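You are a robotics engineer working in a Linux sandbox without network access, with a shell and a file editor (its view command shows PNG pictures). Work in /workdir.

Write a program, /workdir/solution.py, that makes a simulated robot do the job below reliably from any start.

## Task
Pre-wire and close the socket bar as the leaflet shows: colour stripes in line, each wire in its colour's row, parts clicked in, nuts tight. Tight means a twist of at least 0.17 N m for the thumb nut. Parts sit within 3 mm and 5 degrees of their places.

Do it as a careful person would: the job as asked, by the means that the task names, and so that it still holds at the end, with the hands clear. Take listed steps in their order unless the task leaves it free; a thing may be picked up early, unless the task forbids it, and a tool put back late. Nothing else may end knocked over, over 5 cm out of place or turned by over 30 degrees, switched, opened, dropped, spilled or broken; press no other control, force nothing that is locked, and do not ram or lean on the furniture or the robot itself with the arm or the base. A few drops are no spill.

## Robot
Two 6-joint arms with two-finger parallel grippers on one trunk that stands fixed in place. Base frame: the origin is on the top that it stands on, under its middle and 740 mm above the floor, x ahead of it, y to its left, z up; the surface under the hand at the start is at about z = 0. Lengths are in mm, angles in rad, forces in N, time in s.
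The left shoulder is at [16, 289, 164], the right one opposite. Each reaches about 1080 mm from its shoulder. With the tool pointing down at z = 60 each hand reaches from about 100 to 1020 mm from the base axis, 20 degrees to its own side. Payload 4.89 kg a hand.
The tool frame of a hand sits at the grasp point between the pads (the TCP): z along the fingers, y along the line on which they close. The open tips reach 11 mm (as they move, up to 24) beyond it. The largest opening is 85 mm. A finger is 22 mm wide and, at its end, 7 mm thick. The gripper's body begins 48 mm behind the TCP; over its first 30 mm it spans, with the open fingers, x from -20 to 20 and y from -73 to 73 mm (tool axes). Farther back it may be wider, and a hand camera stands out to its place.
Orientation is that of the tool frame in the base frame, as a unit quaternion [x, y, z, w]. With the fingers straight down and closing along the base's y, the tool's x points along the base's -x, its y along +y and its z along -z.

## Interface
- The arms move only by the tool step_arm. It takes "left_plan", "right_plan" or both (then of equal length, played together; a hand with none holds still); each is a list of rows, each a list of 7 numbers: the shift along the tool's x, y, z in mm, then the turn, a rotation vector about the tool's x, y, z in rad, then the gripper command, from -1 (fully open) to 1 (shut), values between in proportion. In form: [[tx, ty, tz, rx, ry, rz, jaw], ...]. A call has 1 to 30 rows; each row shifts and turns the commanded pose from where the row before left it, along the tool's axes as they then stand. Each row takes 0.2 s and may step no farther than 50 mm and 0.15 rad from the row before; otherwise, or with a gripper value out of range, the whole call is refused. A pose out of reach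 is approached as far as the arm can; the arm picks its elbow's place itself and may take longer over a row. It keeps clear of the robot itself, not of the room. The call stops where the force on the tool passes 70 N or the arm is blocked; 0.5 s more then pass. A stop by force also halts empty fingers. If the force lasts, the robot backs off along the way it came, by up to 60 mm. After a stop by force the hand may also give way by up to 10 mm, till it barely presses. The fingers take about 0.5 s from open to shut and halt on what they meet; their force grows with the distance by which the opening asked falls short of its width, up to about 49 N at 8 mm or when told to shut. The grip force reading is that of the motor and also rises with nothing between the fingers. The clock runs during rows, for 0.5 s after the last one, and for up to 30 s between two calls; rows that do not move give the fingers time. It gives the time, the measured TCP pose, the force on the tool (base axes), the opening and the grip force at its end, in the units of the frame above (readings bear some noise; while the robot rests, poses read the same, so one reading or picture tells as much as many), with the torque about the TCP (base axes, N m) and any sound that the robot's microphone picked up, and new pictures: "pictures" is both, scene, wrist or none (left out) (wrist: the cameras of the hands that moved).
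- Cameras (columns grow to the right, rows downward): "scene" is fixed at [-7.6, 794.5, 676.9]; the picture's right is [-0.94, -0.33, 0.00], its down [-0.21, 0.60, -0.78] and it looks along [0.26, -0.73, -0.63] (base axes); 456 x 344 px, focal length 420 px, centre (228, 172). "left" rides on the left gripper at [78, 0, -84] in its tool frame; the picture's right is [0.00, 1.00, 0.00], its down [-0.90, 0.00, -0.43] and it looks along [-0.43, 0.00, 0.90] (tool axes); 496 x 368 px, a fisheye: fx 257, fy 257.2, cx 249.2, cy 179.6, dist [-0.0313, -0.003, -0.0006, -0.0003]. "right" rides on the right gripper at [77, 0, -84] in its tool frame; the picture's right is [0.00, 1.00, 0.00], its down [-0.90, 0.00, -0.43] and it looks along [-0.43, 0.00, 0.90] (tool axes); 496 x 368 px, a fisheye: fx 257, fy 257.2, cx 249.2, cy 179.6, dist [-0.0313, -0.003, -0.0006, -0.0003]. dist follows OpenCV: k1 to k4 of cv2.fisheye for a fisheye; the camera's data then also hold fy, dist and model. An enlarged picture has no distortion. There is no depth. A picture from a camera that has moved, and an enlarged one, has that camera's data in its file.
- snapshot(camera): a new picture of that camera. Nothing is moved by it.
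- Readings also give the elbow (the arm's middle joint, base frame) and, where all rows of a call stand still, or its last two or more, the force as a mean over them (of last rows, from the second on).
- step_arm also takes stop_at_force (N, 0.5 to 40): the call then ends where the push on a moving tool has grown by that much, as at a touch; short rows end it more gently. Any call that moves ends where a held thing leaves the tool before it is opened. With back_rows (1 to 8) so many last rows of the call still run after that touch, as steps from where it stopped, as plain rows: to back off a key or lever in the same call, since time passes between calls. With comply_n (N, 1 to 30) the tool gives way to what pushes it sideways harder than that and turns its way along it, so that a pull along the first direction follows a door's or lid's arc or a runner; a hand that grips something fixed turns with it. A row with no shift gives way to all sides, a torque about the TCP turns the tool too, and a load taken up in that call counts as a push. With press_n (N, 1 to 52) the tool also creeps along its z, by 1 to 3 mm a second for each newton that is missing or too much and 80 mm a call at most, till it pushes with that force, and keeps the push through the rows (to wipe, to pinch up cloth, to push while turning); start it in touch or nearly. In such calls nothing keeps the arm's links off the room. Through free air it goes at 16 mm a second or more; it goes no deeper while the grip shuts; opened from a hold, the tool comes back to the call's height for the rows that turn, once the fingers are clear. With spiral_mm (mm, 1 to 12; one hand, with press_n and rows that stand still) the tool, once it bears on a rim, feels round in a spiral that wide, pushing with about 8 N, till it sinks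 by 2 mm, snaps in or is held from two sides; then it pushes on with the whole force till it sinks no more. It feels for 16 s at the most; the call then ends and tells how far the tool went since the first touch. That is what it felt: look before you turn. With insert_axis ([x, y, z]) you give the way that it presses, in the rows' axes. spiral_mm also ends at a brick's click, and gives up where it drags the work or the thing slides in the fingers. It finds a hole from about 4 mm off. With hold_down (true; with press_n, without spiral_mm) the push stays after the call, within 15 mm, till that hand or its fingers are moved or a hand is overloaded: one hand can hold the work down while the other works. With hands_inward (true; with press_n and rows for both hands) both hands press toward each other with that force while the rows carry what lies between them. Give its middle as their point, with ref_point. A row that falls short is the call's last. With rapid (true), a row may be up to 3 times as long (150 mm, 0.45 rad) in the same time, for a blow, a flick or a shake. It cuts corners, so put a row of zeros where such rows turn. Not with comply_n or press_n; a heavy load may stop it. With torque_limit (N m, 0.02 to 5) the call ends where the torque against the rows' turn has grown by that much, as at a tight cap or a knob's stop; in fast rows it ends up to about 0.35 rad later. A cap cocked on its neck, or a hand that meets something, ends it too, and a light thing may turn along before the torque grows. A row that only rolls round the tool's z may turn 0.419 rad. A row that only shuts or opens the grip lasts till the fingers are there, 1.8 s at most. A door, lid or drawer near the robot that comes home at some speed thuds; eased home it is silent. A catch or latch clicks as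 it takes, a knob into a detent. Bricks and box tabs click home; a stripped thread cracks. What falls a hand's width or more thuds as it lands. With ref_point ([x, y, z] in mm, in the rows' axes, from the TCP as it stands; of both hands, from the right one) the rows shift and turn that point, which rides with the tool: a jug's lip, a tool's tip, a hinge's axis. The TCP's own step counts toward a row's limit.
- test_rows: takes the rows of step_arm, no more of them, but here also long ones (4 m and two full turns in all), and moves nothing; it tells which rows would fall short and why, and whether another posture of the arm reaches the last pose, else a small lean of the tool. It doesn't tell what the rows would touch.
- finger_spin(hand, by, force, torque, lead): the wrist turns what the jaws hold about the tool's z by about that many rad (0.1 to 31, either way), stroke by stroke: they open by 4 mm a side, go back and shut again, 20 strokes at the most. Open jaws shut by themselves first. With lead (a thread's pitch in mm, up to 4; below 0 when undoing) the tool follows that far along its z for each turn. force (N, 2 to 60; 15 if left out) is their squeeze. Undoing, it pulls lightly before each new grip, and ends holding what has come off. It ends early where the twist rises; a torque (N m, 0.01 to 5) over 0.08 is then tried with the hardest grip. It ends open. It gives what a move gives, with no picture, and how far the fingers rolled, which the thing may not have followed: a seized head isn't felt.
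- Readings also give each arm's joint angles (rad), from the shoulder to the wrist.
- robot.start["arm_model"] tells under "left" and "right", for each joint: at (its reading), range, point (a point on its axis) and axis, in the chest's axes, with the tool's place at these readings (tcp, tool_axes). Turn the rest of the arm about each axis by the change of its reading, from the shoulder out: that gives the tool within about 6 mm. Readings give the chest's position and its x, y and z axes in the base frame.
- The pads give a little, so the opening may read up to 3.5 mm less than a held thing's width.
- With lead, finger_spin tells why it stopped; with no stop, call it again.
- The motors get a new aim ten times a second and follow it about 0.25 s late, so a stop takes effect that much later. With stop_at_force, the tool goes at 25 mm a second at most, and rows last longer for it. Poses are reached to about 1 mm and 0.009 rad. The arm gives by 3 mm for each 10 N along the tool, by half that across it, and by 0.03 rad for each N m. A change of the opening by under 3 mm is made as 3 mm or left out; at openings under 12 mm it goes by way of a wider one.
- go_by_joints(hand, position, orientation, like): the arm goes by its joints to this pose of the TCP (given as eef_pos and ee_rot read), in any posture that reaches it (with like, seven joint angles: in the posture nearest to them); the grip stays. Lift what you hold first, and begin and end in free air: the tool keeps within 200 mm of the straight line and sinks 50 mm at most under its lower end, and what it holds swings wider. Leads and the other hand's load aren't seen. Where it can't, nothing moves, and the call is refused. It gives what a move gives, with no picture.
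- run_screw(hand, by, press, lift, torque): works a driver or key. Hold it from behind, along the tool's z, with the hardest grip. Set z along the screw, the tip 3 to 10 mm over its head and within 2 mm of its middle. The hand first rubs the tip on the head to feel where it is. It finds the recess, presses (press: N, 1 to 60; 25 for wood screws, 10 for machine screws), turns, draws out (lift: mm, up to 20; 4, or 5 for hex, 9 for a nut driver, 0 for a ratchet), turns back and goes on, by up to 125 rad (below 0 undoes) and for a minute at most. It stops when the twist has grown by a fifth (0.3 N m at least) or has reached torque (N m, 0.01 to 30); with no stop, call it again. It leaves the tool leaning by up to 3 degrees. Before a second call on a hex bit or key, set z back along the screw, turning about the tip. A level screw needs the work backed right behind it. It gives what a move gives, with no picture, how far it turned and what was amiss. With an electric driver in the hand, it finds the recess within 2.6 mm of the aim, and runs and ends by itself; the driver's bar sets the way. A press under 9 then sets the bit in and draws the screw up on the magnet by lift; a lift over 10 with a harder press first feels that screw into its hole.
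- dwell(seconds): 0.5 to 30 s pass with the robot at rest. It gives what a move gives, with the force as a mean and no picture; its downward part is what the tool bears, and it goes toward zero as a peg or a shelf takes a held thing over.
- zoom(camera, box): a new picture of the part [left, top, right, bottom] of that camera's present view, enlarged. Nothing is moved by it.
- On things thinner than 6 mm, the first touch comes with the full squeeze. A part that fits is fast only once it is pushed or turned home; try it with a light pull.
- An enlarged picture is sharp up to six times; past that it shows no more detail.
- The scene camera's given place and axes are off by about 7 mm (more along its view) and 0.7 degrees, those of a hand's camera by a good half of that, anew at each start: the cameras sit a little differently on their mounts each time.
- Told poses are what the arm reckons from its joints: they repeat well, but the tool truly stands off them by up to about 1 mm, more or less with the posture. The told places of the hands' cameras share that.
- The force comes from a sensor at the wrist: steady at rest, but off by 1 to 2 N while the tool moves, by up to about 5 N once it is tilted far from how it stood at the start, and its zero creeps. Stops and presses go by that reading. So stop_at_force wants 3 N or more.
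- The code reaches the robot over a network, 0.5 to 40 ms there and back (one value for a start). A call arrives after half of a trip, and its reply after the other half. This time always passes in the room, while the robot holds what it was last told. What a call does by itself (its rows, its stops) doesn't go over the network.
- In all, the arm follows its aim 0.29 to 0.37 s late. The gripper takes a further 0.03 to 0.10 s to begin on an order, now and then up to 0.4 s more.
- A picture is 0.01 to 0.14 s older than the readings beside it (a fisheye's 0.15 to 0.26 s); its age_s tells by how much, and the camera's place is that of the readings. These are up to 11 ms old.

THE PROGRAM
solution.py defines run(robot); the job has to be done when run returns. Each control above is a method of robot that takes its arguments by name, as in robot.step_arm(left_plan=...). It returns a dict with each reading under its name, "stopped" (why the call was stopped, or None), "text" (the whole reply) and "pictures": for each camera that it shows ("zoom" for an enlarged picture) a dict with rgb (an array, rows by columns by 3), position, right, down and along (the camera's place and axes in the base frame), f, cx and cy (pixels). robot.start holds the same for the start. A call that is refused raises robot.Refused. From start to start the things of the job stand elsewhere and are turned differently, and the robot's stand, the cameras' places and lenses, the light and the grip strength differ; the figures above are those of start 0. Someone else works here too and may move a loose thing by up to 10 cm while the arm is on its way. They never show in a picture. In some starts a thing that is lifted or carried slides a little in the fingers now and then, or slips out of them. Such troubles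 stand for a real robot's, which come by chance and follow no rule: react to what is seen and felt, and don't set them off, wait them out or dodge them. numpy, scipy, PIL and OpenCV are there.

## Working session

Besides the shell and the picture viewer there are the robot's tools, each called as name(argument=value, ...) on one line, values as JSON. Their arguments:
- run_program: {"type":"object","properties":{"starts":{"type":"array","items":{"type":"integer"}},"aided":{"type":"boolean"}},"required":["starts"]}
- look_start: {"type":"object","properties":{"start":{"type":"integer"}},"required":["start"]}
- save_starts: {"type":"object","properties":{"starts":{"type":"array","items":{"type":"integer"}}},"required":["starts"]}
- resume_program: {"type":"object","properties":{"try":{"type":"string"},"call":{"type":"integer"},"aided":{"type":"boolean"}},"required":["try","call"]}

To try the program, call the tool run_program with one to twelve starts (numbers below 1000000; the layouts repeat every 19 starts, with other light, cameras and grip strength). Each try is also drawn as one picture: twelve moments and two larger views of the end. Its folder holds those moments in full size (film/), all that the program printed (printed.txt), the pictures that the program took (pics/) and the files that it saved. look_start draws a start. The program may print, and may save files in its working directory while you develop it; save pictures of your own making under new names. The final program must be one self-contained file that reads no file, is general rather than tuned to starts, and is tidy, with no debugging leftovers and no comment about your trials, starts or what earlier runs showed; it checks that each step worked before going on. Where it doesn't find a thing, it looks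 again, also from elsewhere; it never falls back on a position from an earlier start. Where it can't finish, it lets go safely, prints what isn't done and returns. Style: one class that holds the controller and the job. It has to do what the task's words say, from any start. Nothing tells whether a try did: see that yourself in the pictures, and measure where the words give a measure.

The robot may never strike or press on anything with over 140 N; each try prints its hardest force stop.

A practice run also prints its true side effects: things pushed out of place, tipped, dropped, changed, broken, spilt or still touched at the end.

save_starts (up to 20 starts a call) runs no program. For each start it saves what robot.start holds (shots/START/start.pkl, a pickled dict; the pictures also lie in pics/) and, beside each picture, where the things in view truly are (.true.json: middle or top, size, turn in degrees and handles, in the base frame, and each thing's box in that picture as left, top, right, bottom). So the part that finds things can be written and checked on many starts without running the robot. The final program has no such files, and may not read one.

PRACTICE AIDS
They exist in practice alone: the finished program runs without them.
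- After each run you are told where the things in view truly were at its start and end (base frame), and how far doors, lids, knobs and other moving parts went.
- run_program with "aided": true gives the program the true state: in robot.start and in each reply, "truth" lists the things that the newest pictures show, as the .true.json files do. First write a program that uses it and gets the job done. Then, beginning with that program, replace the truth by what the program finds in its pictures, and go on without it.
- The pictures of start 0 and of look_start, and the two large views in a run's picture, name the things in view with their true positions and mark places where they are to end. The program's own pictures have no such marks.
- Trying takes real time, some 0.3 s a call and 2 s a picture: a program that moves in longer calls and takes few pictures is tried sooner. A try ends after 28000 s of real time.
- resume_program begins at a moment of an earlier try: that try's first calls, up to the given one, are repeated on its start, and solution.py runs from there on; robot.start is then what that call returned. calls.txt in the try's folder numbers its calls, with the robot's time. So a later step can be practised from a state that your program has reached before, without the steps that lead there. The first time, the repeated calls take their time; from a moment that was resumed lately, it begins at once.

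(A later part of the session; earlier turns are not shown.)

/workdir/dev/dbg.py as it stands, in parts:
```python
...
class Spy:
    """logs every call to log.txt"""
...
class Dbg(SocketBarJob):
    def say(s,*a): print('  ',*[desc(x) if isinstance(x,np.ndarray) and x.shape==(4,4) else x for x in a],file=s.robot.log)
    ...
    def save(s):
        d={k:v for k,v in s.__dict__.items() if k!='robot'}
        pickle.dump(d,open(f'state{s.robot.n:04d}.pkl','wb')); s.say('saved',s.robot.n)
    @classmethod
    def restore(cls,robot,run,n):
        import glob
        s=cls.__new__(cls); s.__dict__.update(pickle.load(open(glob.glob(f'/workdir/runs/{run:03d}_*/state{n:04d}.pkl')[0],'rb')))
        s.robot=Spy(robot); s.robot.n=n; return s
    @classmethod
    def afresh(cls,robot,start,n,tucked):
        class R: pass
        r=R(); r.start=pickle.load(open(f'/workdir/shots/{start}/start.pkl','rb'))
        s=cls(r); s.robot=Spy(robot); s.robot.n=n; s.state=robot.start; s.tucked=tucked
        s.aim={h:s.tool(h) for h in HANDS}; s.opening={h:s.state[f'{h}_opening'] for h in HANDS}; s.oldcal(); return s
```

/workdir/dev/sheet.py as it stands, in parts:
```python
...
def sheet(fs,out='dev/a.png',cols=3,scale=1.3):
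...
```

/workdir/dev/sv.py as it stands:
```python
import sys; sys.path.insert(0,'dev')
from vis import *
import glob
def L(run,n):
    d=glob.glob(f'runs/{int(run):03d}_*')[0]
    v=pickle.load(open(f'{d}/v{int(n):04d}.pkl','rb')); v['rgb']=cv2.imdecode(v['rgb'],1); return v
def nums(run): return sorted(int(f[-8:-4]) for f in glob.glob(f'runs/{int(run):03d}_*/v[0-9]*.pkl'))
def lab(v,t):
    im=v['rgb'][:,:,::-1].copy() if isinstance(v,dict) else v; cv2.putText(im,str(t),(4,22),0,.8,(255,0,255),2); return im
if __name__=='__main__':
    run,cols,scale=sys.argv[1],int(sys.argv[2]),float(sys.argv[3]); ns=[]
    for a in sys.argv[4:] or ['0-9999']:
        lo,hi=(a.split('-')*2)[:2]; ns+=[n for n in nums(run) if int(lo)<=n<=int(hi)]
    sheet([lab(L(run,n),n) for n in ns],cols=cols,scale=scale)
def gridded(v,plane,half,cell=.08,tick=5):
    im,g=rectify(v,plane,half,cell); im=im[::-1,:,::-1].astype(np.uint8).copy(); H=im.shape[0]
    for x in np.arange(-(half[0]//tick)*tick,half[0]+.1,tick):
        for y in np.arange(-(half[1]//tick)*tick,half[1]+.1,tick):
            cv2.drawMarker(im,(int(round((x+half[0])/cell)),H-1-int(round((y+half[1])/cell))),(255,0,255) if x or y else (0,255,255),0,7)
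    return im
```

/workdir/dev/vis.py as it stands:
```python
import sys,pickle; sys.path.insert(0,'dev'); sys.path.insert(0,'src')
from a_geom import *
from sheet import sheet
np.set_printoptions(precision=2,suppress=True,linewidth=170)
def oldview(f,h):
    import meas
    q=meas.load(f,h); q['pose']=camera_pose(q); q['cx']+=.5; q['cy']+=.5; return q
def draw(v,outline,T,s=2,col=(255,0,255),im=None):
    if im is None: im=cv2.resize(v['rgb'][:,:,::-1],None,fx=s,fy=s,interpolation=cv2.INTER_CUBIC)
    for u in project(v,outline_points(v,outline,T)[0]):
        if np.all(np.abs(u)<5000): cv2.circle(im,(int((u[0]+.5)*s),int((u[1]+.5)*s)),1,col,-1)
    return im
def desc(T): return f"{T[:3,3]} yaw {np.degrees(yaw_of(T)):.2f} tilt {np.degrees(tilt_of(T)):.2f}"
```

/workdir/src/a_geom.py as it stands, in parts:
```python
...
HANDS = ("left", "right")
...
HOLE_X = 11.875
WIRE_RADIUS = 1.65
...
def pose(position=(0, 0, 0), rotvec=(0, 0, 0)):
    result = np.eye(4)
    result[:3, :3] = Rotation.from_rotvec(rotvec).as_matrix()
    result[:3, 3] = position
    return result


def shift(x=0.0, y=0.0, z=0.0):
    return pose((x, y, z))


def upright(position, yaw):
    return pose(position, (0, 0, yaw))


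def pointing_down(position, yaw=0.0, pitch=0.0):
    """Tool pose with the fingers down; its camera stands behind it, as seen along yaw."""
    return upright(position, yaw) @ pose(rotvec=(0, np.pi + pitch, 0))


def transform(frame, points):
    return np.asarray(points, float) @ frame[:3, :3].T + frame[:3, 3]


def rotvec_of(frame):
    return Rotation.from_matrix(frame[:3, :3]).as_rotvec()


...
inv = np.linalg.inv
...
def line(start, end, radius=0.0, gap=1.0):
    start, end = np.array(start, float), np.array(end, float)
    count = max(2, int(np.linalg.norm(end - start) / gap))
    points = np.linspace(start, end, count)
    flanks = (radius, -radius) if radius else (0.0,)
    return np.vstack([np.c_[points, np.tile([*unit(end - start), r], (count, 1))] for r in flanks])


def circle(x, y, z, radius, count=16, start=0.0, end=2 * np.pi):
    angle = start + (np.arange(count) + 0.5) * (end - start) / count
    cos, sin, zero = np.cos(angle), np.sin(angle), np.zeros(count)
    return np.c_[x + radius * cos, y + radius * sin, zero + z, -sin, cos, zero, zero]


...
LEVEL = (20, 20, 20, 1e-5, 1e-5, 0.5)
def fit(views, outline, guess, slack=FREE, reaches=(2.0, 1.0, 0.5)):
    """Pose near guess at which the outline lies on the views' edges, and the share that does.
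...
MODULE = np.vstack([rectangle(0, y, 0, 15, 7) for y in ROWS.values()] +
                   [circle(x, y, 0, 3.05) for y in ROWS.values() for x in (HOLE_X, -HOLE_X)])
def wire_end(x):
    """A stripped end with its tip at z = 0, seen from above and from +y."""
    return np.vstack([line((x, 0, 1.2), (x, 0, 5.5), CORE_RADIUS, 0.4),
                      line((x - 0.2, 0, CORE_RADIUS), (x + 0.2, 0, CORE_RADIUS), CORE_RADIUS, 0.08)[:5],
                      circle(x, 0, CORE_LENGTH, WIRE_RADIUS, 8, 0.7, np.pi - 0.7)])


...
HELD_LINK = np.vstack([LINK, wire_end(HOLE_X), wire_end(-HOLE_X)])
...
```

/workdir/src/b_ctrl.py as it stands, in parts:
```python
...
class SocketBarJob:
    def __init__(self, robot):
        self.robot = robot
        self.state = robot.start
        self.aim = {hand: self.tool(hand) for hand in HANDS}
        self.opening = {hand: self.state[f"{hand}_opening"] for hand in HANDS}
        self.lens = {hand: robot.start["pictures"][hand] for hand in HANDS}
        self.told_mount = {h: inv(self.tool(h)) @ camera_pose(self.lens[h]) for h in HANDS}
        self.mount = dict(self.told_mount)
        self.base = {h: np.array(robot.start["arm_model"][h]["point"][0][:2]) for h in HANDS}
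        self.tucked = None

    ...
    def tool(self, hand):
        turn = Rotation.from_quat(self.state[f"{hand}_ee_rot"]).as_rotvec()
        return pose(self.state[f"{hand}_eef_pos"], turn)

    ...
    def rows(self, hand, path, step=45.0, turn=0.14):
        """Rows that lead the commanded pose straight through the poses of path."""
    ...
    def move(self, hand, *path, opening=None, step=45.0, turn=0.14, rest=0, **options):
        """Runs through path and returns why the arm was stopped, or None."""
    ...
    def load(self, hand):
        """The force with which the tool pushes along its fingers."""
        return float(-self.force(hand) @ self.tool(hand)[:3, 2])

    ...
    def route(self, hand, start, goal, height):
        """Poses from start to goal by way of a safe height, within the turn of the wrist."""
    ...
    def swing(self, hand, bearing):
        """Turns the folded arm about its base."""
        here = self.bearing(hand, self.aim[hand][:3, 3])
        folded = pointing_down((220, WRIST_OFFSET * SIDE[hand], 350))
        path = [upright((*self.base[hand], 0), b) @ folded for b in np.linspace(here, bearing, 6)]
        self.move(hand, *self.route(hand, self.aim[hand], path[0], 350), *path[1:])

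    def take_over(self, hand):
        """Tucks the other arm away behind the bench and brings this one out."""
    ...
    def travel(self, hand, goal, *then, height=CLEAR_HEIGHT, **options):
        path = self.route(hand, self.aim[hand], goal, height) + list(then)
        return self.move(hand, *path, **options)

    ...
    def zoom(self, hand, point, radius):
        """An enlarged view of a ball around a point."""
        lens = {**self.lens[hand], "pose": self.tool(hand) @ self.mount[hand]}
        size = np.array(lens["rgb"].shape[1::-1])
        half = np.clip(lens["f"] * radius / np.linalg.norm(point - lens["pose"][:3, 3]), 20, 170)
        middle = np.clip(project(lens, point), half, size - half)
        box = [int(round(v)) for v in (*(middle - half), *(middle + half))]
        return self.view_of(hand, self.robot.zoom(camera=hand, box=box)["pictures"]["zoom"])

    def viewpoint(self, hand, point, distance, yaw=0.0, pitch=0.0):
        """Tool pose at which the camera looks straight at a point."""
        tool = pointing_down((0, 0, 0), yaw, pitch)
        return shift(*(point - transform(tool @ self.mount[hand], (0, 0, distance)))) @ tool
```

View /workdir/dev/a.png

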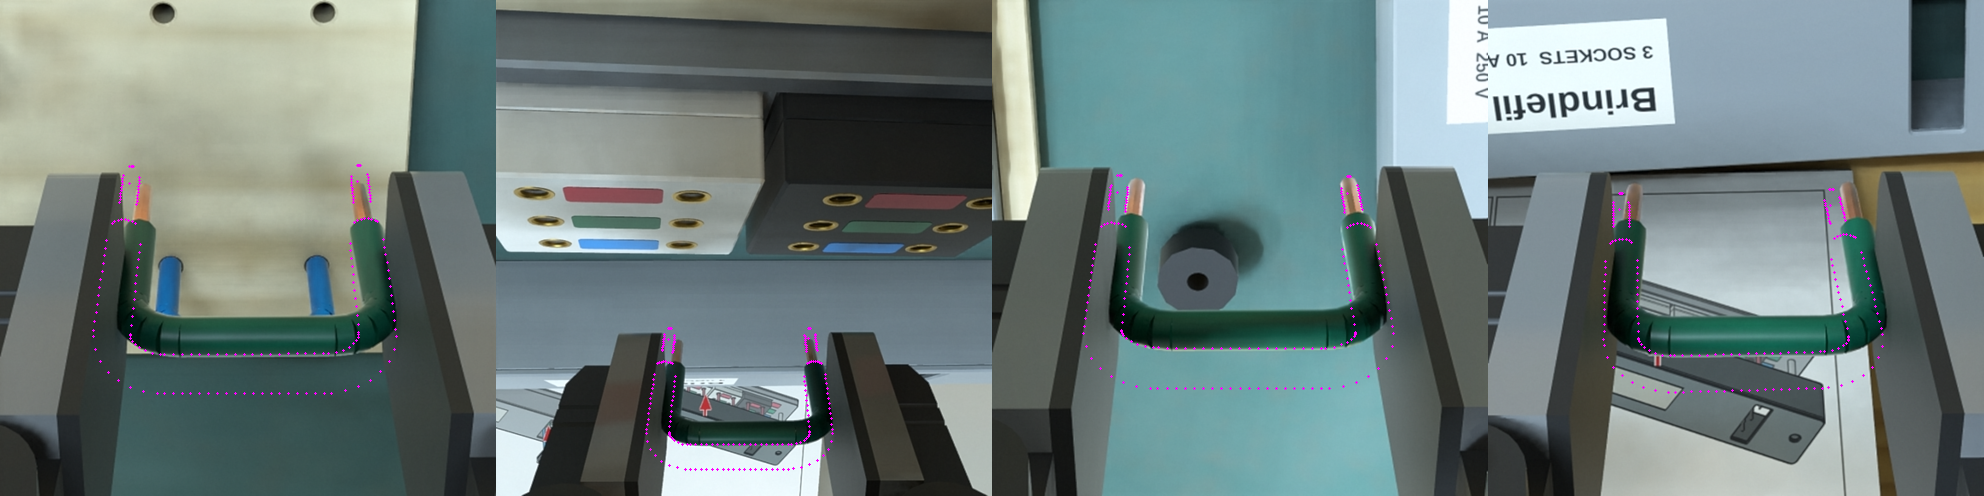

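```bash
cd /workdir && cat > dev/link1.py <<'E'
import sys; sys.path.insert(0,'dev')
from sv import *
ims=[]
v=L(15,65); base=pose((0,0,37.5),(0,np.pi,0))@upright((0,0,0),np.pi/2)
for g in (v['tool']@base, v['tool']@shift(-2.4,.5,2.5)@base@pose(rotvec=(-.037,0,0))):
    T,q=fit([v],HELD_LINK,g,(3,3,3,.1,.1,.1),reaches=(2,1,.5,.3) if not ims else (.5,.3)); H=inv(v['tool'])@T
    print(H[:3,3],np.degrees(rotvec_of(inv(base)@H)),q)
    ims.append(draw(v,HELD_LINK,T,3)[450:1150,300:1250])
sheet(ims,cols=2,scale=1)
E
python3 dev/link1.py
```

```text
[-1.41  0.25 41.23] [ 1.37  0.73 -0.19] 0.9239130434782609
[-2.39  0.56 40.18] [-2.26 -0.4   0.54] 0.907608695652174
```

View /workdir/dev/a.png

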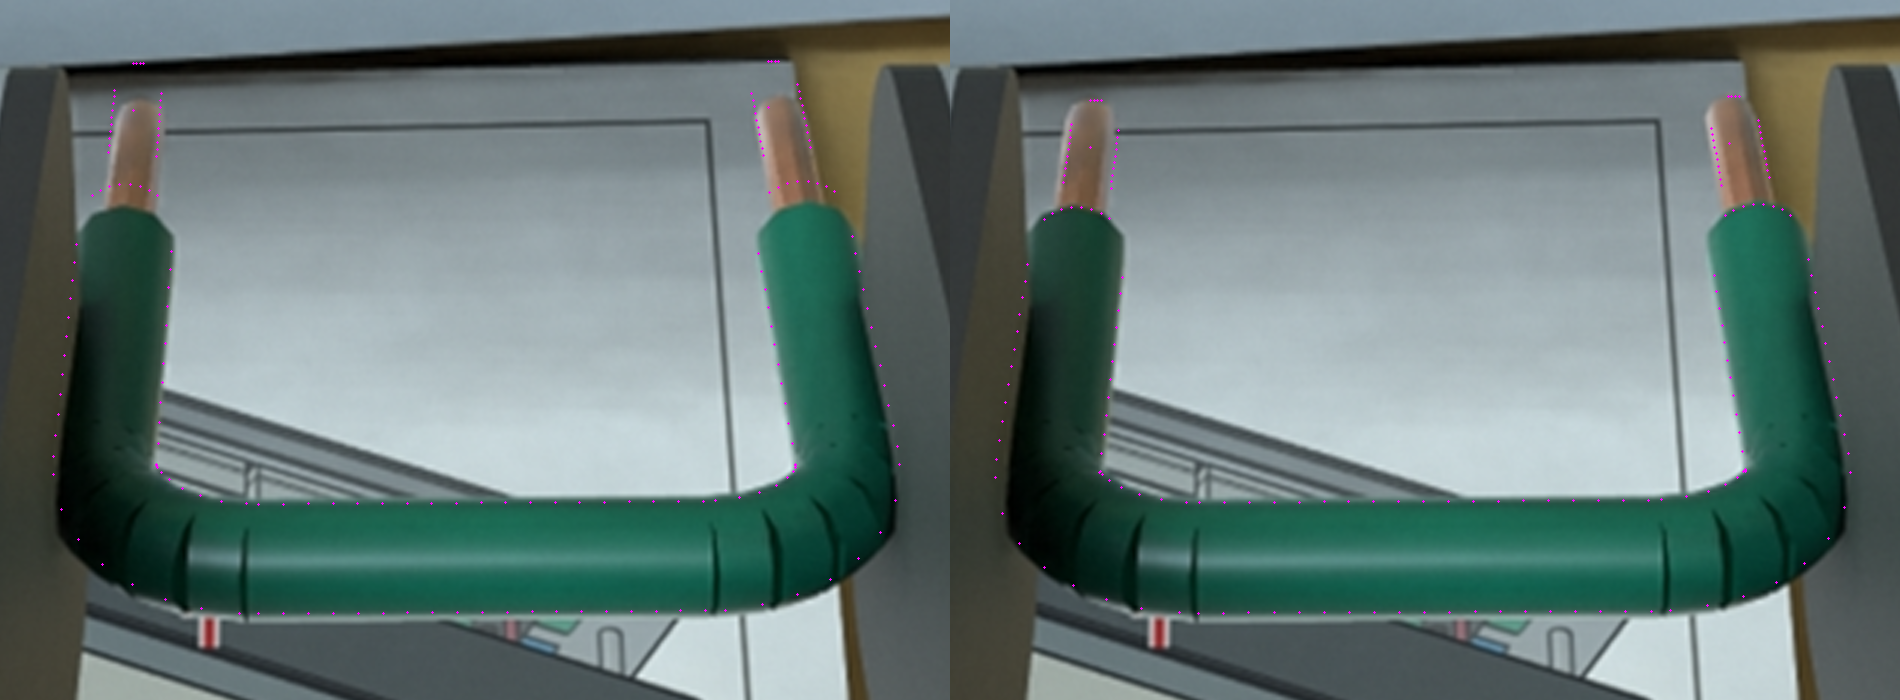

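```bash
cd /workdir && cat > dev/t4.py <<'E'
def run(robot):
  j=Dbg.restore(robot,14,56); h='left'
  try:
    base=pose((0,0,37.5),(0,np.pi,0))@upright((0,0,0),np.pi/2)
    held=shift(-2.4,.5,2.5)@base@pose(rotvec=(-.037,0,0))
    j.move(h,shift(z=60)@j.aim[h])
    top=upright((300.5,-29.9,34),np.pi/2)
    goal=top@shift(47.5,0,0)@inv(held)
    j.move(h,shift(z=60)@goal,shift(z=25)@goal,rest=2)
    v=j.zoom(h,transform(top,(47.5,0,8)),42)
    Ts=[]
    for x in (71.25,23.75):
        T,q=fit([v],MODULE,top@shift(x,0,0),LEVEL); j.say(T,q); Ts.append(T)
    a,b=transform(Ts[0],(-HOLE_X,0,0)),transform(Ts[1],(HOLE_X,0,0))
    hole=upright((a+b)/2,np.arctan2(*(a-b)[1::-1])); j.say(hole,np.linalg.norm(a-b))
    goal=hole@inv(held)
    j.move(h,shift(z=3)@goal,rest=2)
    j.zoom(h,hole[:3,3]+(0,0,10),24)
    j.say(inv(hole)@j.tool(h)@held)
    j.move(h)
    j.goal=goal; j.hole=hole; j.held=held
    j.save()
    for dz in (0,-2,-4,-6,-8,-10,-12,-14,-16,-18,-20,-23,-26):
        j.move(h,shift(z=dz)@goal,step=2,rest=2); j.say(dz,inv(hole)@j.tool(h)@held)
        if dz in(-2,-10,-26): j.zoom(h,hole[:3,3]+(0,0,10),24)
    j.move(h,shift(z=j.load(h)/3)@j.aim[h],rest=2)
    j.move(h,opening=34)
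    j.move(h,shift(z=40)@j.aim[h],rest=2)
    j.zoom(h,hole[:3,3]+(0,0,10),24)
  except Exception: j.say(traceback.format_exc())
E
./mk t4
```

```text
(no output)
```

resume_program(try="014_start0", call=56)

```text
start 0: the program ran to its end; ended at 136 s after 26 calls; force stops 0; side effects: none; picture: runs/016_start0/film.png
truly, at the start (base frame, mm): back cover middle [469.0, 19.0, 28.0], turned -87.0 degrees; switch module middle [216.0, 264.0, 21.0], turned 23.0 degrees; socket module middle [199.0, 77.0, 21.0], turned 88.0 degrees; socket module middle [324.0, 246.0, 21.0], turned -41.0 degrees; socket module middle [206.0, 388.0, 13.0], turned -147.0 degrees; green link wire middle [280.0, -232.0, 24.0], turned -90.0 degrees; green link wire middle [280.0, -286.0, 24.0], turned -90.0 degrees; green link wire middle [280.0, -340.0, 24.0], turned -90.0 degrees; blue link wire middle [325.0, -232.0, 24.0], turned -90.0 degrees; blue link wire middle [325.0, -286.0, 24.0], turned -90.0 degrees; blue link wire middle [325.0, -340.0, 24.0], turned -90.0 degrees; red link wire middle [235.0, -232.0, 24.0], turned -90.0 degrees; red link wire middle [235.0, -286.0, 24.0], turned -90.0 degrees; red link wire middle [235.0, -340.0, 24.0], turned -90.0 degrees; red tail wire middle [233.0, -380.0, 45.0], turned -90.0 degrees; green tail wire middle [278.0, -380.0, 45.0], turned -90.0 degrees
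truly, at the end (base frame, mm): back cover middle [469.0, 19.0, 28.0], turned -87.0 degrees; switch module middle [301.0, 42.0, 22.0], turned -90.0 degrees; socket module middle [301.0, -6.0, 22.0], turned -90.0 degrees; socket module middle [301.0, -54.0, 22.0], turned -90.0 degrees; socket module middle [206.0, 388.0, 13.0], turned -147.0 degrees; green link wire middle [301.0, 18.0, 41.0], turned -89.0 degrees; green link wire middle [280.0, -286.0, 24.0], turned -90.0 degrees; green link wire middle [280.0, -340.0, 24.0], turned -90.0 degrees; blue link wire middle [324.0, -232.0, 24.0], turned -90.0 degrees; blue link wire middle [325.0, -286.0, 24.0], turned -90.0 degrees; blue link wire middle [325.0, -340.0, 24.0], turned -90.0 degrees; red link wire middle [234.0, -232.0, 24.0], turned -90.0 degrees; red link wire middle [235.0, -286.0, 24.0], turned -90.0 degrees; red link wire middle [235.0, -340.0, 24.0], turned -90.0 degrees; red tail wire middle [233.0, -380.0, 45.0], turned -90.0 degrees; green tail wire middle [278.0, -380.0, 45.0], turned -90.0 degrees
```

```bash
cd /workdir && cat runs/016_start0/log.txt; python3 dev/sv.py 16 3 1
```

```text
#57 108s step_a l [278.8, 14.0, 136.7] y5.4 t51.9 F[0.6, 2.0, -0.4] o27.6 g48.7  
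#58 110s step_a l [298.9, 16.7, 98.1] y-0.3 t2.1 F[0.0, 0.4, -0.2] o27.6 g48.0  
   [300.6   42.6   34.73] yaw 89.77 tilt 0.00 0.8645833333333334
   [300.9   -5.15  34.36] yaw 89.93 tilt 0.00 0.8489583333333334
   [300.73  18.73  34.54] yaw 90.86 tilt 0.00 24.00074248296768
#60 112s step_a l [299.6, 17.9, 76.9] y0.8 t2.1 F[0.9, 0.0, -0.6] o27.6 g48.8  
   [-0.06  0.18  2.3 ] yaw -0.06 tilt 0.36
#62 113s step_a l [299.6, 17.9, 77.0] y0.8 t2.1 F[0.6, 0.1, -0.4] o27.6 g48.7  
   saved 62
#63 114s step_a l [299.4, 17.8, 73.8] y0.8 t2.1 F[0.4, 0.5, -0.5] o27.6 g48.9  
   0 [-0.16  0.38 -0.8 ] yaw -0.06 tilt 0.36
#64 116s step_a l [299.4, 17.8, 73.3] y0.8 t2.1 F[-0.5, 1.8, 3.6] o27.6 g49.0  
   -2 [-0.16  0.38 -1.3 ] yaw -0.06 tilt 0.36
#66 117s step_a l [299.5, 17.8, 73.2] y0.8 t2.1 F[-1.1, 2.4, 7.3] o27.6 g48.7  
   -4 [-0.24  0.28 -1.4 ] yaw -0.06 tilt 0.25
#67 119s step_a l [299.7, 17.8, 67.6] y0.8 t2.1 F[1.0, 1.0, -0.8] o27.6 g48.9  
   -6 [-0.16  0.08 -7.  ] yaw -0.06 tilt 0.36
#68 120s step_a l [299.6, 18.1, 66.5] y0.8 t2.1 F[0.8, 0.5, 1.3] o27.6 g49.2  
   -8 [ 0.06  0.18 -8.1 ] yaw -0.06 tilt 0.25
#69 122s step_a l [299.7, 18.1, 66.4] y0.8 t2.1 F[0.5, 1.3, 4.8] o27.6 g48.5  
   -10 [ 0.06  0.08 -8.2 ] yaw -0.06 tilt 0.25
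#71 123s step_a l [299.7, 18.0, 66.2] y0.8 t2.0 F[1.5, 3.4, 10.0] o27.6 g49.3  
   -12 [ 0.12 -0.   -8.4 ] yaw -0.07 tilt 0.50
#72 124s step_a l [299.8, 18.1, 65.3] y0.8 t2.0 F[0.3, 4.7, 13.3] o27.6 g49.1   heard: snap
   -14 [ 0.14 -0.1  -9.3 ] yaw -0.06 tilt 0.40
#73 126s step_a l [299.8, 18.0, 65.3] y0.8 t2.0 F[-0.5, 5.0, 18.2] o27.6 g49.3  
   -16 [ 0.04 -0.1  -9.3 ] yaw -0.06 tilt 0.40
#74 127s step_a l [299.8, 18.0, 65.2] y0.8 t2.0 F[-1.7, 6.1, 23.4] o27.6 g48.6  
   -18 [ 0.04 -0.1  -9.4 ] yaw -0.06 tilt 0.40
#75 129s step_a l [300.0, 17.9, 65.1] y0.8 t1.8 F[-2.6, 7.2, 28.6] o27.6 g49.0  
   -20 [-0.15 -0.38 -9.5 ] yaw -0.06 tilt 0.38
#76 130s step_a l [300.1, 18.0, 62.6] y0.8 t1.8 F[-2.5, 6.7, 29.7] o27.6 g48.4  
   -23 [ -0.05  -0.48 -12.  ] yaw -0.06 tilt 0.38
#77 132s step_a l [300.3, 18.1, 59.3] y0.8 t1.7 F[-2.1, 5.0, 29.1] o27.6 g48.4  
   -26 [  0.05  -0.76 -15.3 ] yaw -0.06 tilt 0.47
#79 133s step_a l [300.3, 18.2, 59.3] y0.8 t1.8 F[2.7, -0.7, 3.9] o27.6 g48.6  
#80 134s step_a l [300.3, 18.2, 59.3] y0.8 t1.8 F[0.3, 0.4, -0.8] o34.0 g0.1  
#81 136s step_a l [299.3, 17.9, 97.3] y0.8 t2.3 F[0.5, -0.8, -0.3] o34.0 g0.0  
```

View /workdir/dev/a.png

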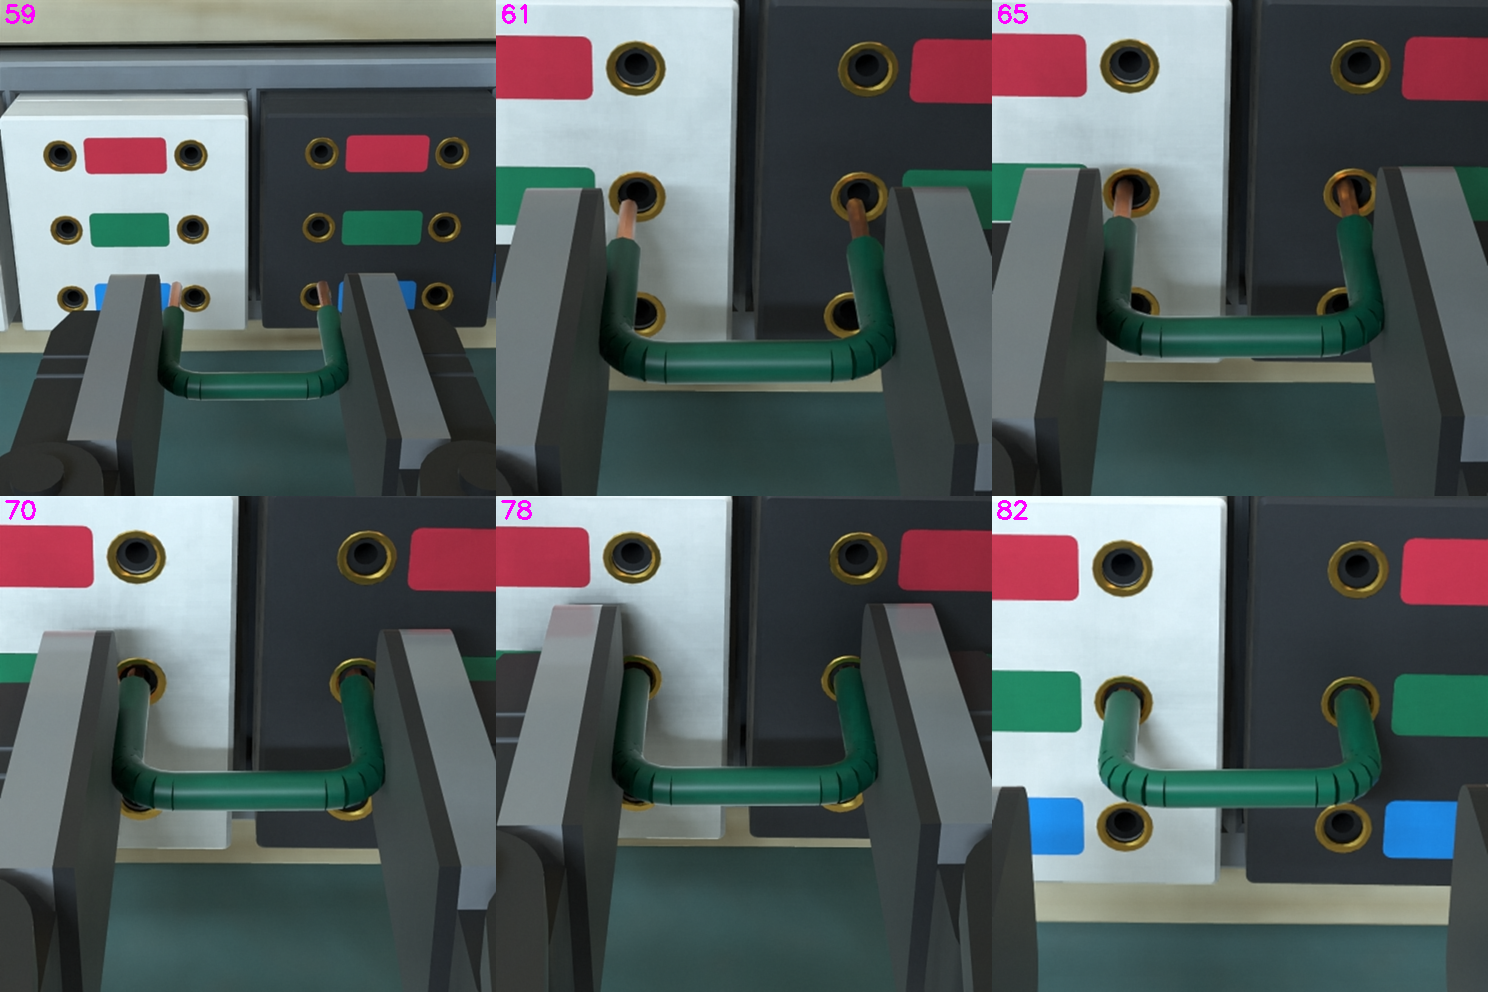

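```bash
cd /workdir
python3 - <<'E'
s=open('src/b_ctrl.py').read()
s=s.replace('''        self.lens = {hand: robot.start["pictures"][hand] for hand in HANDS}
''','''        self.lens = {hand: dict(robot.start["pictures"][hand]) for hand in HANDS}
        self.picture_size = {h: np.array(self.lens[h].pop("rgb").shape[1::-1]) for h in HANDS}
''').replace('size = np.array(lens["rgb"].shape[1::-1])','size = self.picture_size[hand]')
open('src/b_ctrl.py','w').write(s)
s=open('dev/dbg.py').read()
s=s.replace('''        d={k:v for k,v in s.__dict__.items() if k!='robot'}
        pickle.dump(d,open(f'state{s.robot.n:04d}.pkl','wb')); s.say('saved',s.robot.n)
''','''        d={k:v for k,v in s.__dict__.items() if k not in('robot','state')}
        with open('states.pkl','ab') as f: pickle.dump((s.robot.n,d),f)
    def move(s,*a,**k):
        r=super().move(*a,**k); s.save(); return r
''')
s=s.replace('''s=cls.__new__(cls); s.__dict__.update(pickle.load(open(glob.glob(f'/workdir/runs/{run:03d}_*/state{n:04d}.pkl')[0],'rb')))
        s.robot=Spy(robot);''','''s=cls.__new__(cls); f=open(glob.glob(f'/workdir/runs/{run:03d}_*/states.pkl')[0],'rb')
        while True:
            try: m,d=pickle.load(f)
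            except EOFError: break
            if m>n: break
            s.__dict__.update(d)
        s.state=robot.start; s.robot=Spy(robot);''')
open('dev/dbg.py','w').write(s)
E
cat > dev/t4.py <<'E'
def run(robot):
  j=Dbg.afresh(robot,0,81,'right'); h='left'
  try:
    c=np.array([280,-380,8.])
    j.travel(h,j.viewpoint(h,c+(0,0,45),190),opening=24,rest=2,height=160)
    v1=j.zoom(h,c+(0,0,45),40)
    j.move(h,j.viewpoint(h,c+(0,0,45),190,-1.2),rest=2)
    v2=j.zoom(h,c+(0,0,45),40)
    ROD=line((0,0,14),(0,0,60),WIRE_RADIUS)
    T,q=fit([v1,v2],ROD,pose(c,(0,-.07,0)),(3,3,.001,.1,.1,1e-5),reaches=(3,2,1,.5)); j.say(T,T[:3,2],q)
    G=T@pointing_down((0,0,75-30+23.5))
    j.move(h,G@shift(z=-40),G,rest=2)
    j.zoom(h,c+(0,0,45),40)
    j.move(h,opening=0)
    j.move(h,G@shift(z=-15),step=4)
    j.move(h,G@shift(z=-60),rest=1)
    j.zoom(h,transform(j.tool(h),(0,0,35)),35)
    j.travel(h,pointing_down((400,50,280),0),rest=2)
    p=j.tool(h)[:3,3]-(0,0,35)
    j.zoom(h,p,35)
    j.swing('right',-0.1)
    j.travel('right',j.viewpoint('right',p,200,np.pi/2,-1.13),height=300,rest=2)
    j.zoom('right',p,50)
    j.move(h,pointing_down((400,50,280),-np.pi/2),rest=2)
    j.zoom('right',p,50)
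    j.move('right',shift(y=-100,z=50)@j.aim['right'])
    j.swing('right',1.5)
  except Exception: j.say(traceback.format_exc())
E
./mk t4
```

```text
(no output)
```

resume_program(try="016_start0", call=81)

```text
start 0: the program ran to its end; ended at 174 s after 19 calls; force stops 0; side effects: bar tail green is still touched; picture: runs/017_start0/film.png
truly, at the start (base frame, mm): back cover middle [469.0, 19.0, 28.0], turned -87.0 degrees; switch module middle [216.0, 264.0, 21.0], turned 23.0 degrees; socket module middle [199.0, 77.0, 21.0], turned 88.0 degrees; socket module middle [324.0, 246.0, 21.0], turned -41.0 degrees; socket module middle [206.0, 388.0, 13.0], turned -147.0 degrees; green link wire middle [280.0, -232.0, 24.0], turned -90.0 degrees; green link wire middle [280.0, -286.0, 24.0], turned -90.0 degrees; green link wire middle [280.0, -340.0, 24.0], turned -90.0 degrees; blue link wire middle [325.0, -232.0, 24.0], turned -90.0 degrees; blue link wire middle [325.0, -286.0, 24.0], turned -90.0 degrees; blue link wire middle [325.0, -340.0, 24.0], turned -90.0 degrees; red link wire middle [235.0, -232.0, 24.0], turned -90.0 degrees; red link wire middle [235.0, -286.0, 24.0], turned -90.0 degrees; red link wire middle [235.0, -340.0, 24.0], turned -90.0 degrees; red tail wire middle [233.0, -380.0, 45.0], turned -90.0 degrees; green tail wire middle [278.0, -380.0, 45.0], turned -90.0 degrees
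truly, at the end (base frame, mm): back cover middle [469.0, 19.0, 28.0], turned -87.0 degrees; switch module middle [301.0, 42.0, 22.0], turned -90.0 degrees; socket module middle [301.0, -6.0, 22.0], turned -90.0 degrees; socket module middle [301.0, -54.0, 22.0], turned -90.0 degrees; socket module middle [206.0, 388.0, 13.0], turned -147.0 degrees; green link wire middle [301.0, 18.0, 41.0], turned -89.0 degrees; green link wire middle [280.0, -286.0, 24.0], turned -90.0 degrees; green link wire middle [280.0, -340.0, 24.0], turned -90.0 degrees; blue link wire middle [324.0, -232.0, 24.0], turned -90.0 degrees; blue link wire middle [325.0, -286.0, 24.0], turned -90.0 degrees; blue link wire middle [325.0, -340.0, 24.0], turned -90.0 degrees; red link wire middle [234.0, -232.0, 24.0], turned -90.0 degrees; red link wire middle [235.0, -286.0, 24.0], turned -90.0 degrees; red link wire middle [235.0, -340.0, 24.0], turned -90.0 degrees; red tail wire middle [233.0, -380.0, 45.0], turned -90.0 degrees; green tail wire middle [400.0, 49.0, 250.0], turned -180.0 degrees
```

```bash
cd /workdir && cat runs/017_start0/log.txt; python3 dev/sv.py 17 4 1
```

```text
#82 140s step_a l [269.2, -378.8, 142.5] y0.1 t0.1 F[-0.1, 0.2, 0.0] o24.0 g0.0  
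#84 143s step_a l [276.8, -369.6, 142.0] y-68.8 t0.5 F[-0.4, 0.1, -0.9] o24.0 g0.1  
   [ 280.53 -381.56    8.04] yaw -0.01 tilt 4.57 [-0.06  0.05  1.  ] 0.9945652173913043
#86 146s step_a l [275.7, -377.8, 75.9] y-0.0 t4.6 F[-0.3, -0.7, -0.1] o24.0 g0.2  
#88 147s step_a l [275.8, -378.0, 75.9] y-0.0 t4.7 F[-0.4, -1.5, -0.3] o3.6 g43.3  
#89 149s step_a l [274.8, -377.3, 91.8] y-0.0 t4.6 F[0.5, 0.0, -0.7] o3.6 g43.9  
#90 150s step_a l [271.8, -375.2, 136.3] y-0.0 t4.6 F[0.7, 0.4, -1.2] o3.6 g44.1  
#92 154s step_a l [399.7, 49.7, 280.8] y-0.3 t0.4 F[-0.1, 0.3, -1.0] o3.6 g44.2  
#94 159s step_a r [293.0, -308.1, 348.5] y-5.6 t0.5 F[-0.2, -0.3, 0.3] o60.0 g0.1  
#95 164s step_a r [399.9, -39.6, 278.9] y89.2 t64.6 F[-0.9, -2.0, -1.1] o60.0 g0.0  
#97 167s step_a l [399.8, 49.5, 280.4] y-89.8 t0.2 F[-0.2, 0.4, -0.3] o3.6 g44.4  
#99 168s step_a r [400.8, -139.6, 328.6] y89.6 t64.7 F[-1.0, -2.0, -1.7] o60.0 g0.1  
#100 174s step_a r [-57.7, -191.0, 350.0] y86.0 t0.5 F[0.0, -0.5, 0.7] o60.0 g0.1  
```

View /workdir/dev/a.png

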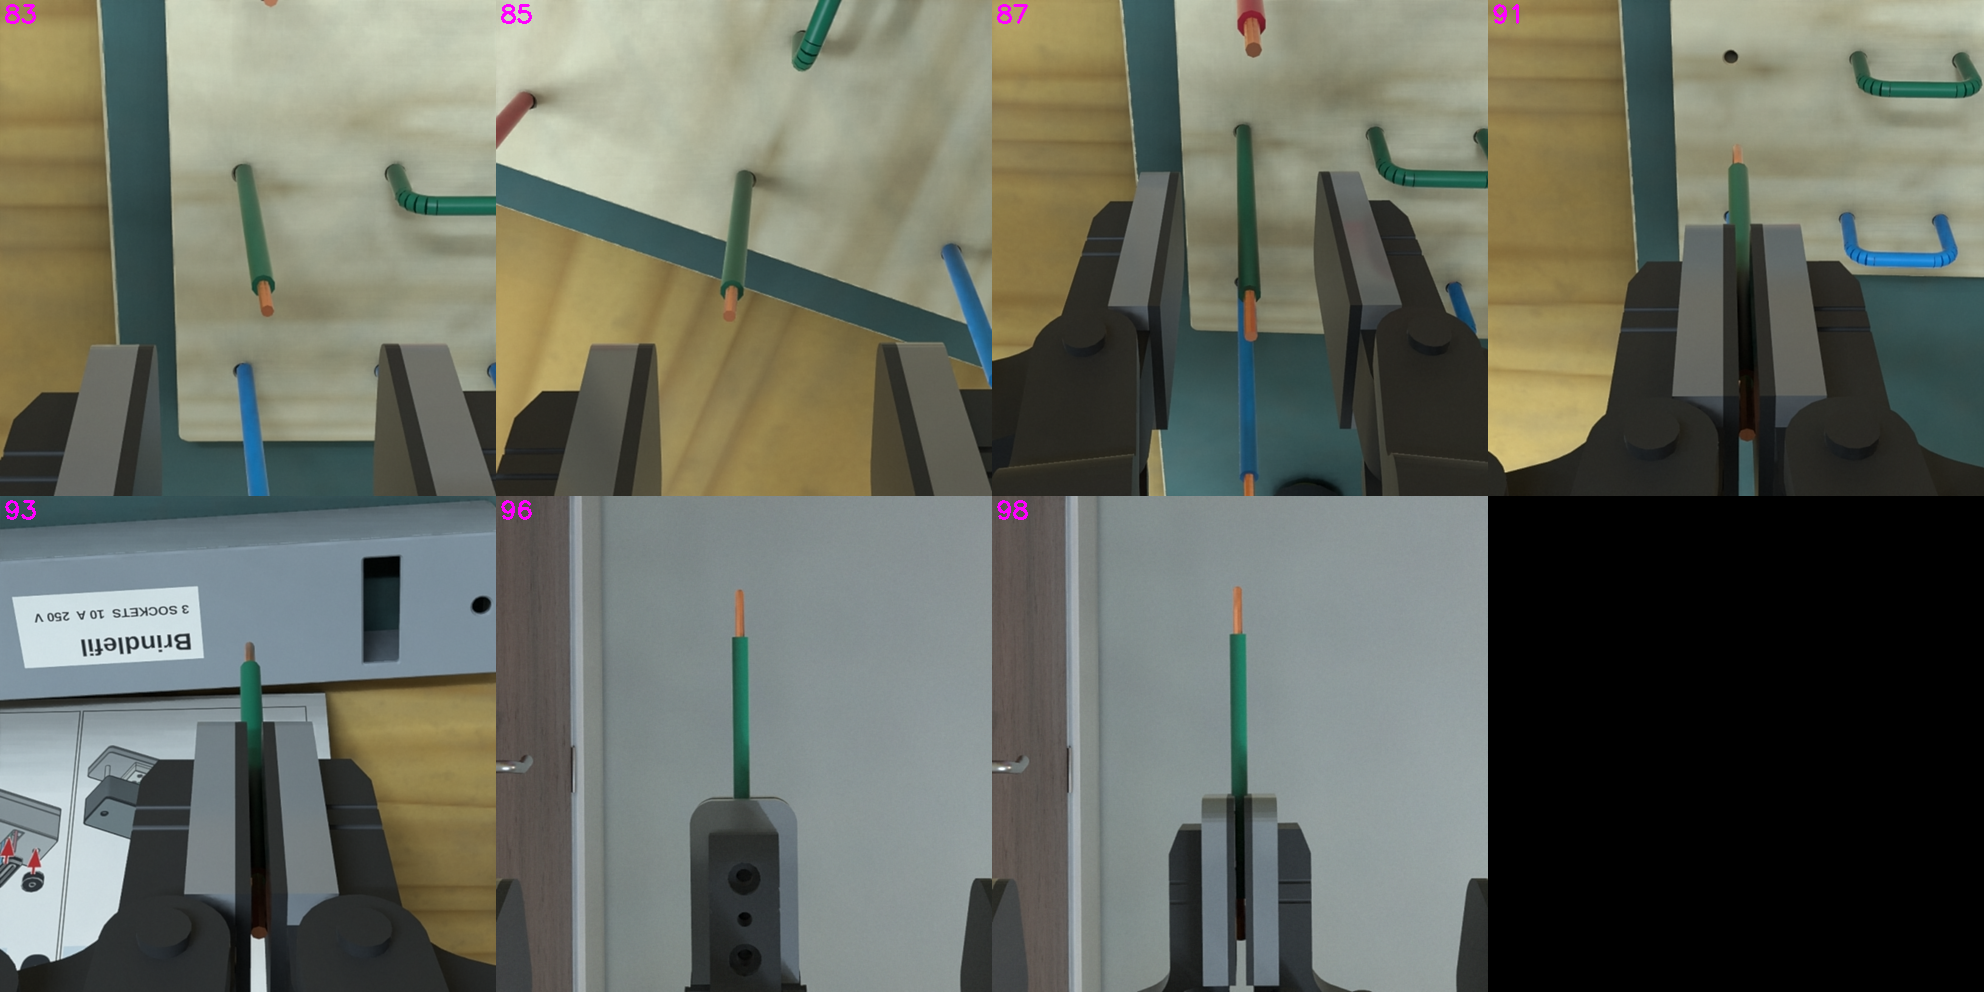

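```bash
cd /workdir && cat > dev/link1.py <<'E'
import sys; sys.path.insert(0,'dev')
from sv import *
ims=[]
TAIL=np.vstack([wire_end(0),line((0,0,11.5),(0,0,26),WIRE_RADIUS)])
for n in (91,93):
    v=L(17,n); base=pose((0,0,68.5),(0,np.pi,0))@upright((0,0,0),np.pi/2)
    P=v['tool']@base
    T,q=fit([v],TAIL,P,(3,3,.01,.01,.05,1e-5),reaches=(2,1,.5,.3)); H=inv(v['tool'])@T
    print(n,H[:3,3],np.degrees(rotvec_of(inv(base)@H)),q)
    ims.append(draw(v,np.vstack([TAIL,circle(0,0,75,.87)]),T,3)[330:1400,550:1000])
v=L(17,98)
ims.append(cv2.resize(v['rgb'][:,:,::-1],None,fx=2.5,fy=2.5)[150:1200,400:850])
sheet(ims,cols=4,scale=1)
E
python3 dev/link1.py
```

```text
91 [-0.33  0.3  68.5 ] [0.01 0.43 0.  ] 0.9836065573770492
93 [-0.36  0.56 68.5 ] [-0.01 -0.16 -0.  ] 1.0
```

View /workdir/dev/a.png

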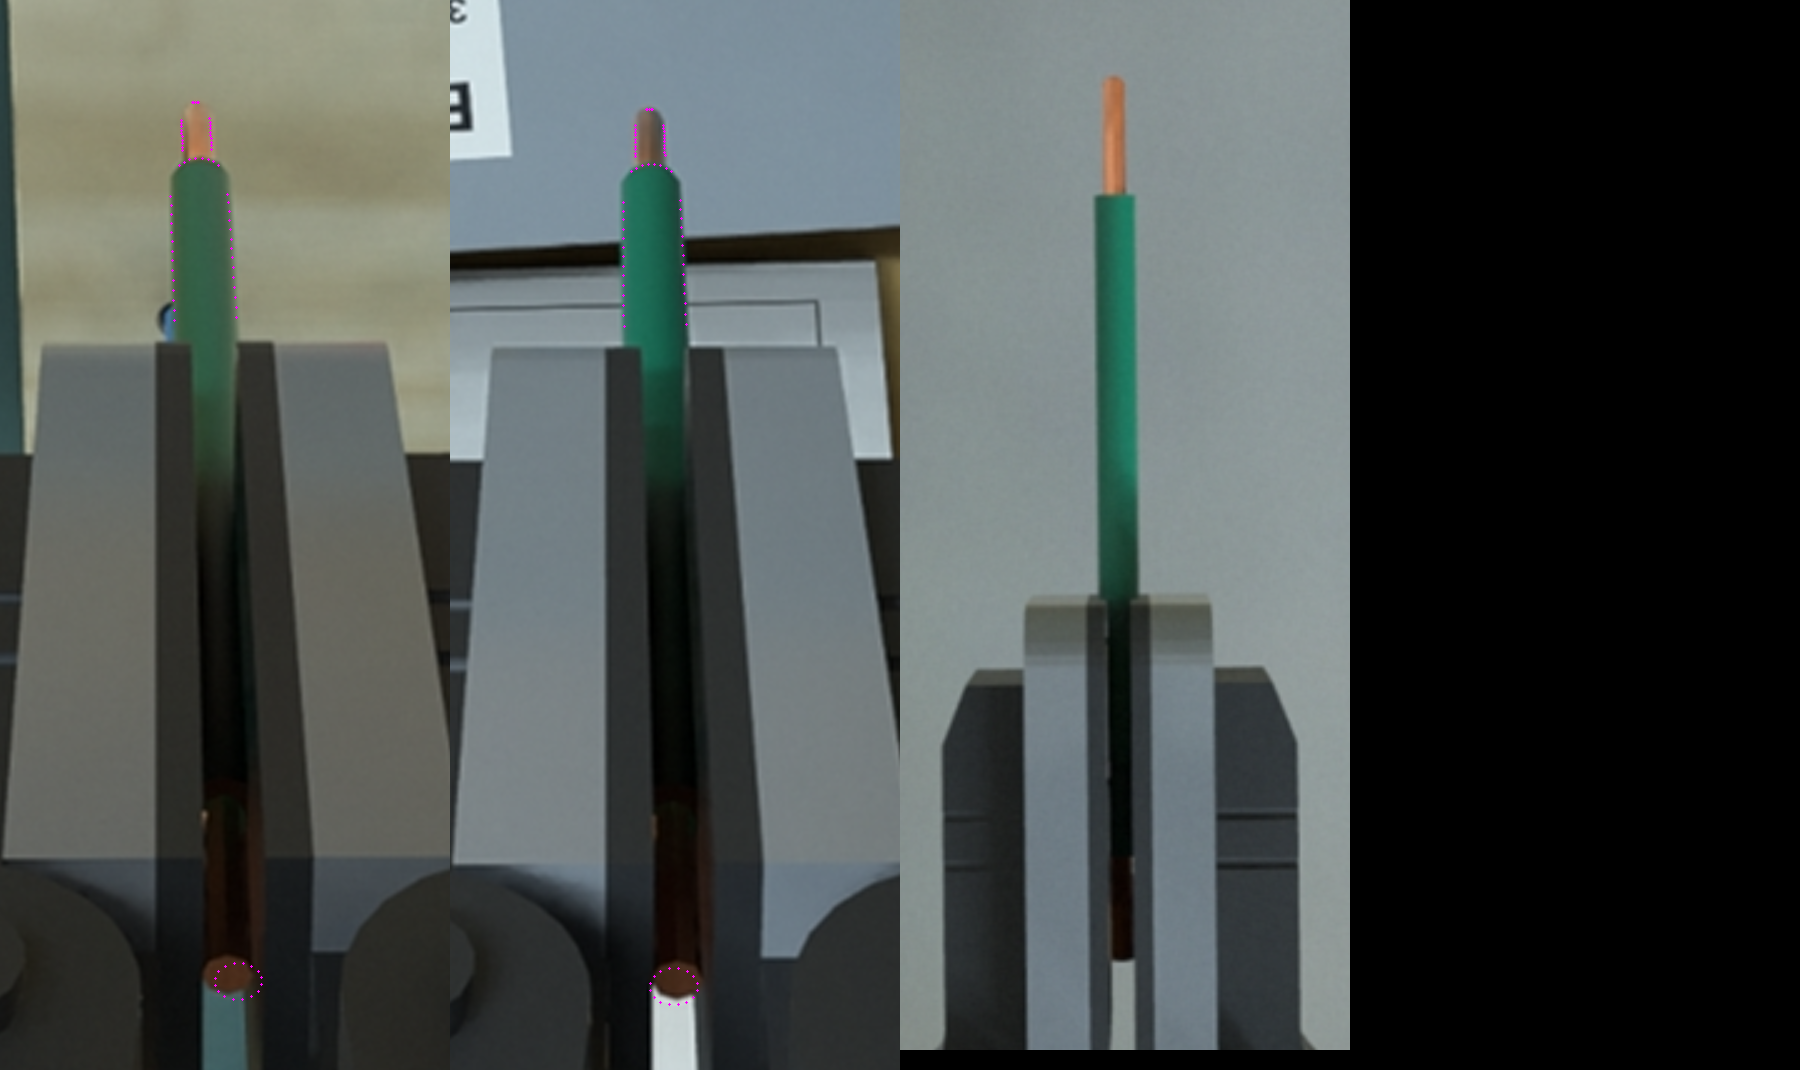

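```bash
cd /workdir
cat > dev/t4.py <<'E'
def run(robot):
  j=Dbg.restore(robot,17,100); h='left'
  try:
    held=shift(-.35,.5,0)@pose((0,0,68.5),(0,np.pi,0))@upright((0,0,0),np.pi/2)
    top=upright((300.7,-29.0,34.7),np.pi/2)
    hole=top@shift(71.25+HOLE_X,0,0)
    goal=hole@inv(held)
    j.travel(h,shift(z=25)@goal,rest=2,height=190)
    v=j.zoom(h,transform(top,(75,0,8)),38)
    T,q=fit([v],MODULE,top@shift(71.25,0,0),LEVEL); j.say(T,q)
    hole=T@shift(HOLE_X,0,0)
    goal=hole@inv(held)
    j.move(h,shift(z=3)@goal,rest=2)
    j.zoom(h,hole[:3,3]+(0,0,10),24)
    j.say(inv(hole)@j.tool(h)@held)
    for dz in (-2,-5,-8,-10,-12,-14,-16,-18,-20):
        j.move(h,shift(z=dz)@goal,step=2,rest=2); j.say(dz,inv(hole)@j.tool(h)@held)
        if dz in(-2,-20): j.zoom(h,hole[:3,3]+(0,0,10),24)
    j.move(h,shift(z=j.load(h)/3)@j.aim[h],rest=2)
    j.move(h,opening=20)
    j.move(h,shift(z=50)@j.aim[h],rest=2)
    j.zoom(h,hole[:3,3]+(0,0,30),40)
    h='right'; j.take_over(h)
    c=np.array([206.5,388.3,26]); y0=np.radians(33)
    j.travel(h,pointing_down((300,250,150),1.2),rest=1)
    for k in range(4):
      for lean in ((0,0),(.25,0),(-.25,0),(0,.25),(0,-.25)):
        G=pointing_down(c+(0,0,9),y0+k*np.pi/2,lean[0])@pose(rotvec=(lean[1],0,0))
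        r=j.robot.test_rows(right_plan=j.rows(h,j.route(h,j.aim[h],shift(z=40)@G,150)+[G],step=400,turn=1.5))
        j.say(k,lean,[l for l in r['text'].split('\n') if 'reach' in l or 'short' in l])
  except Exception: j.say(traceback.format_exc())
E
./mk t4
```

```text
(no output)
```

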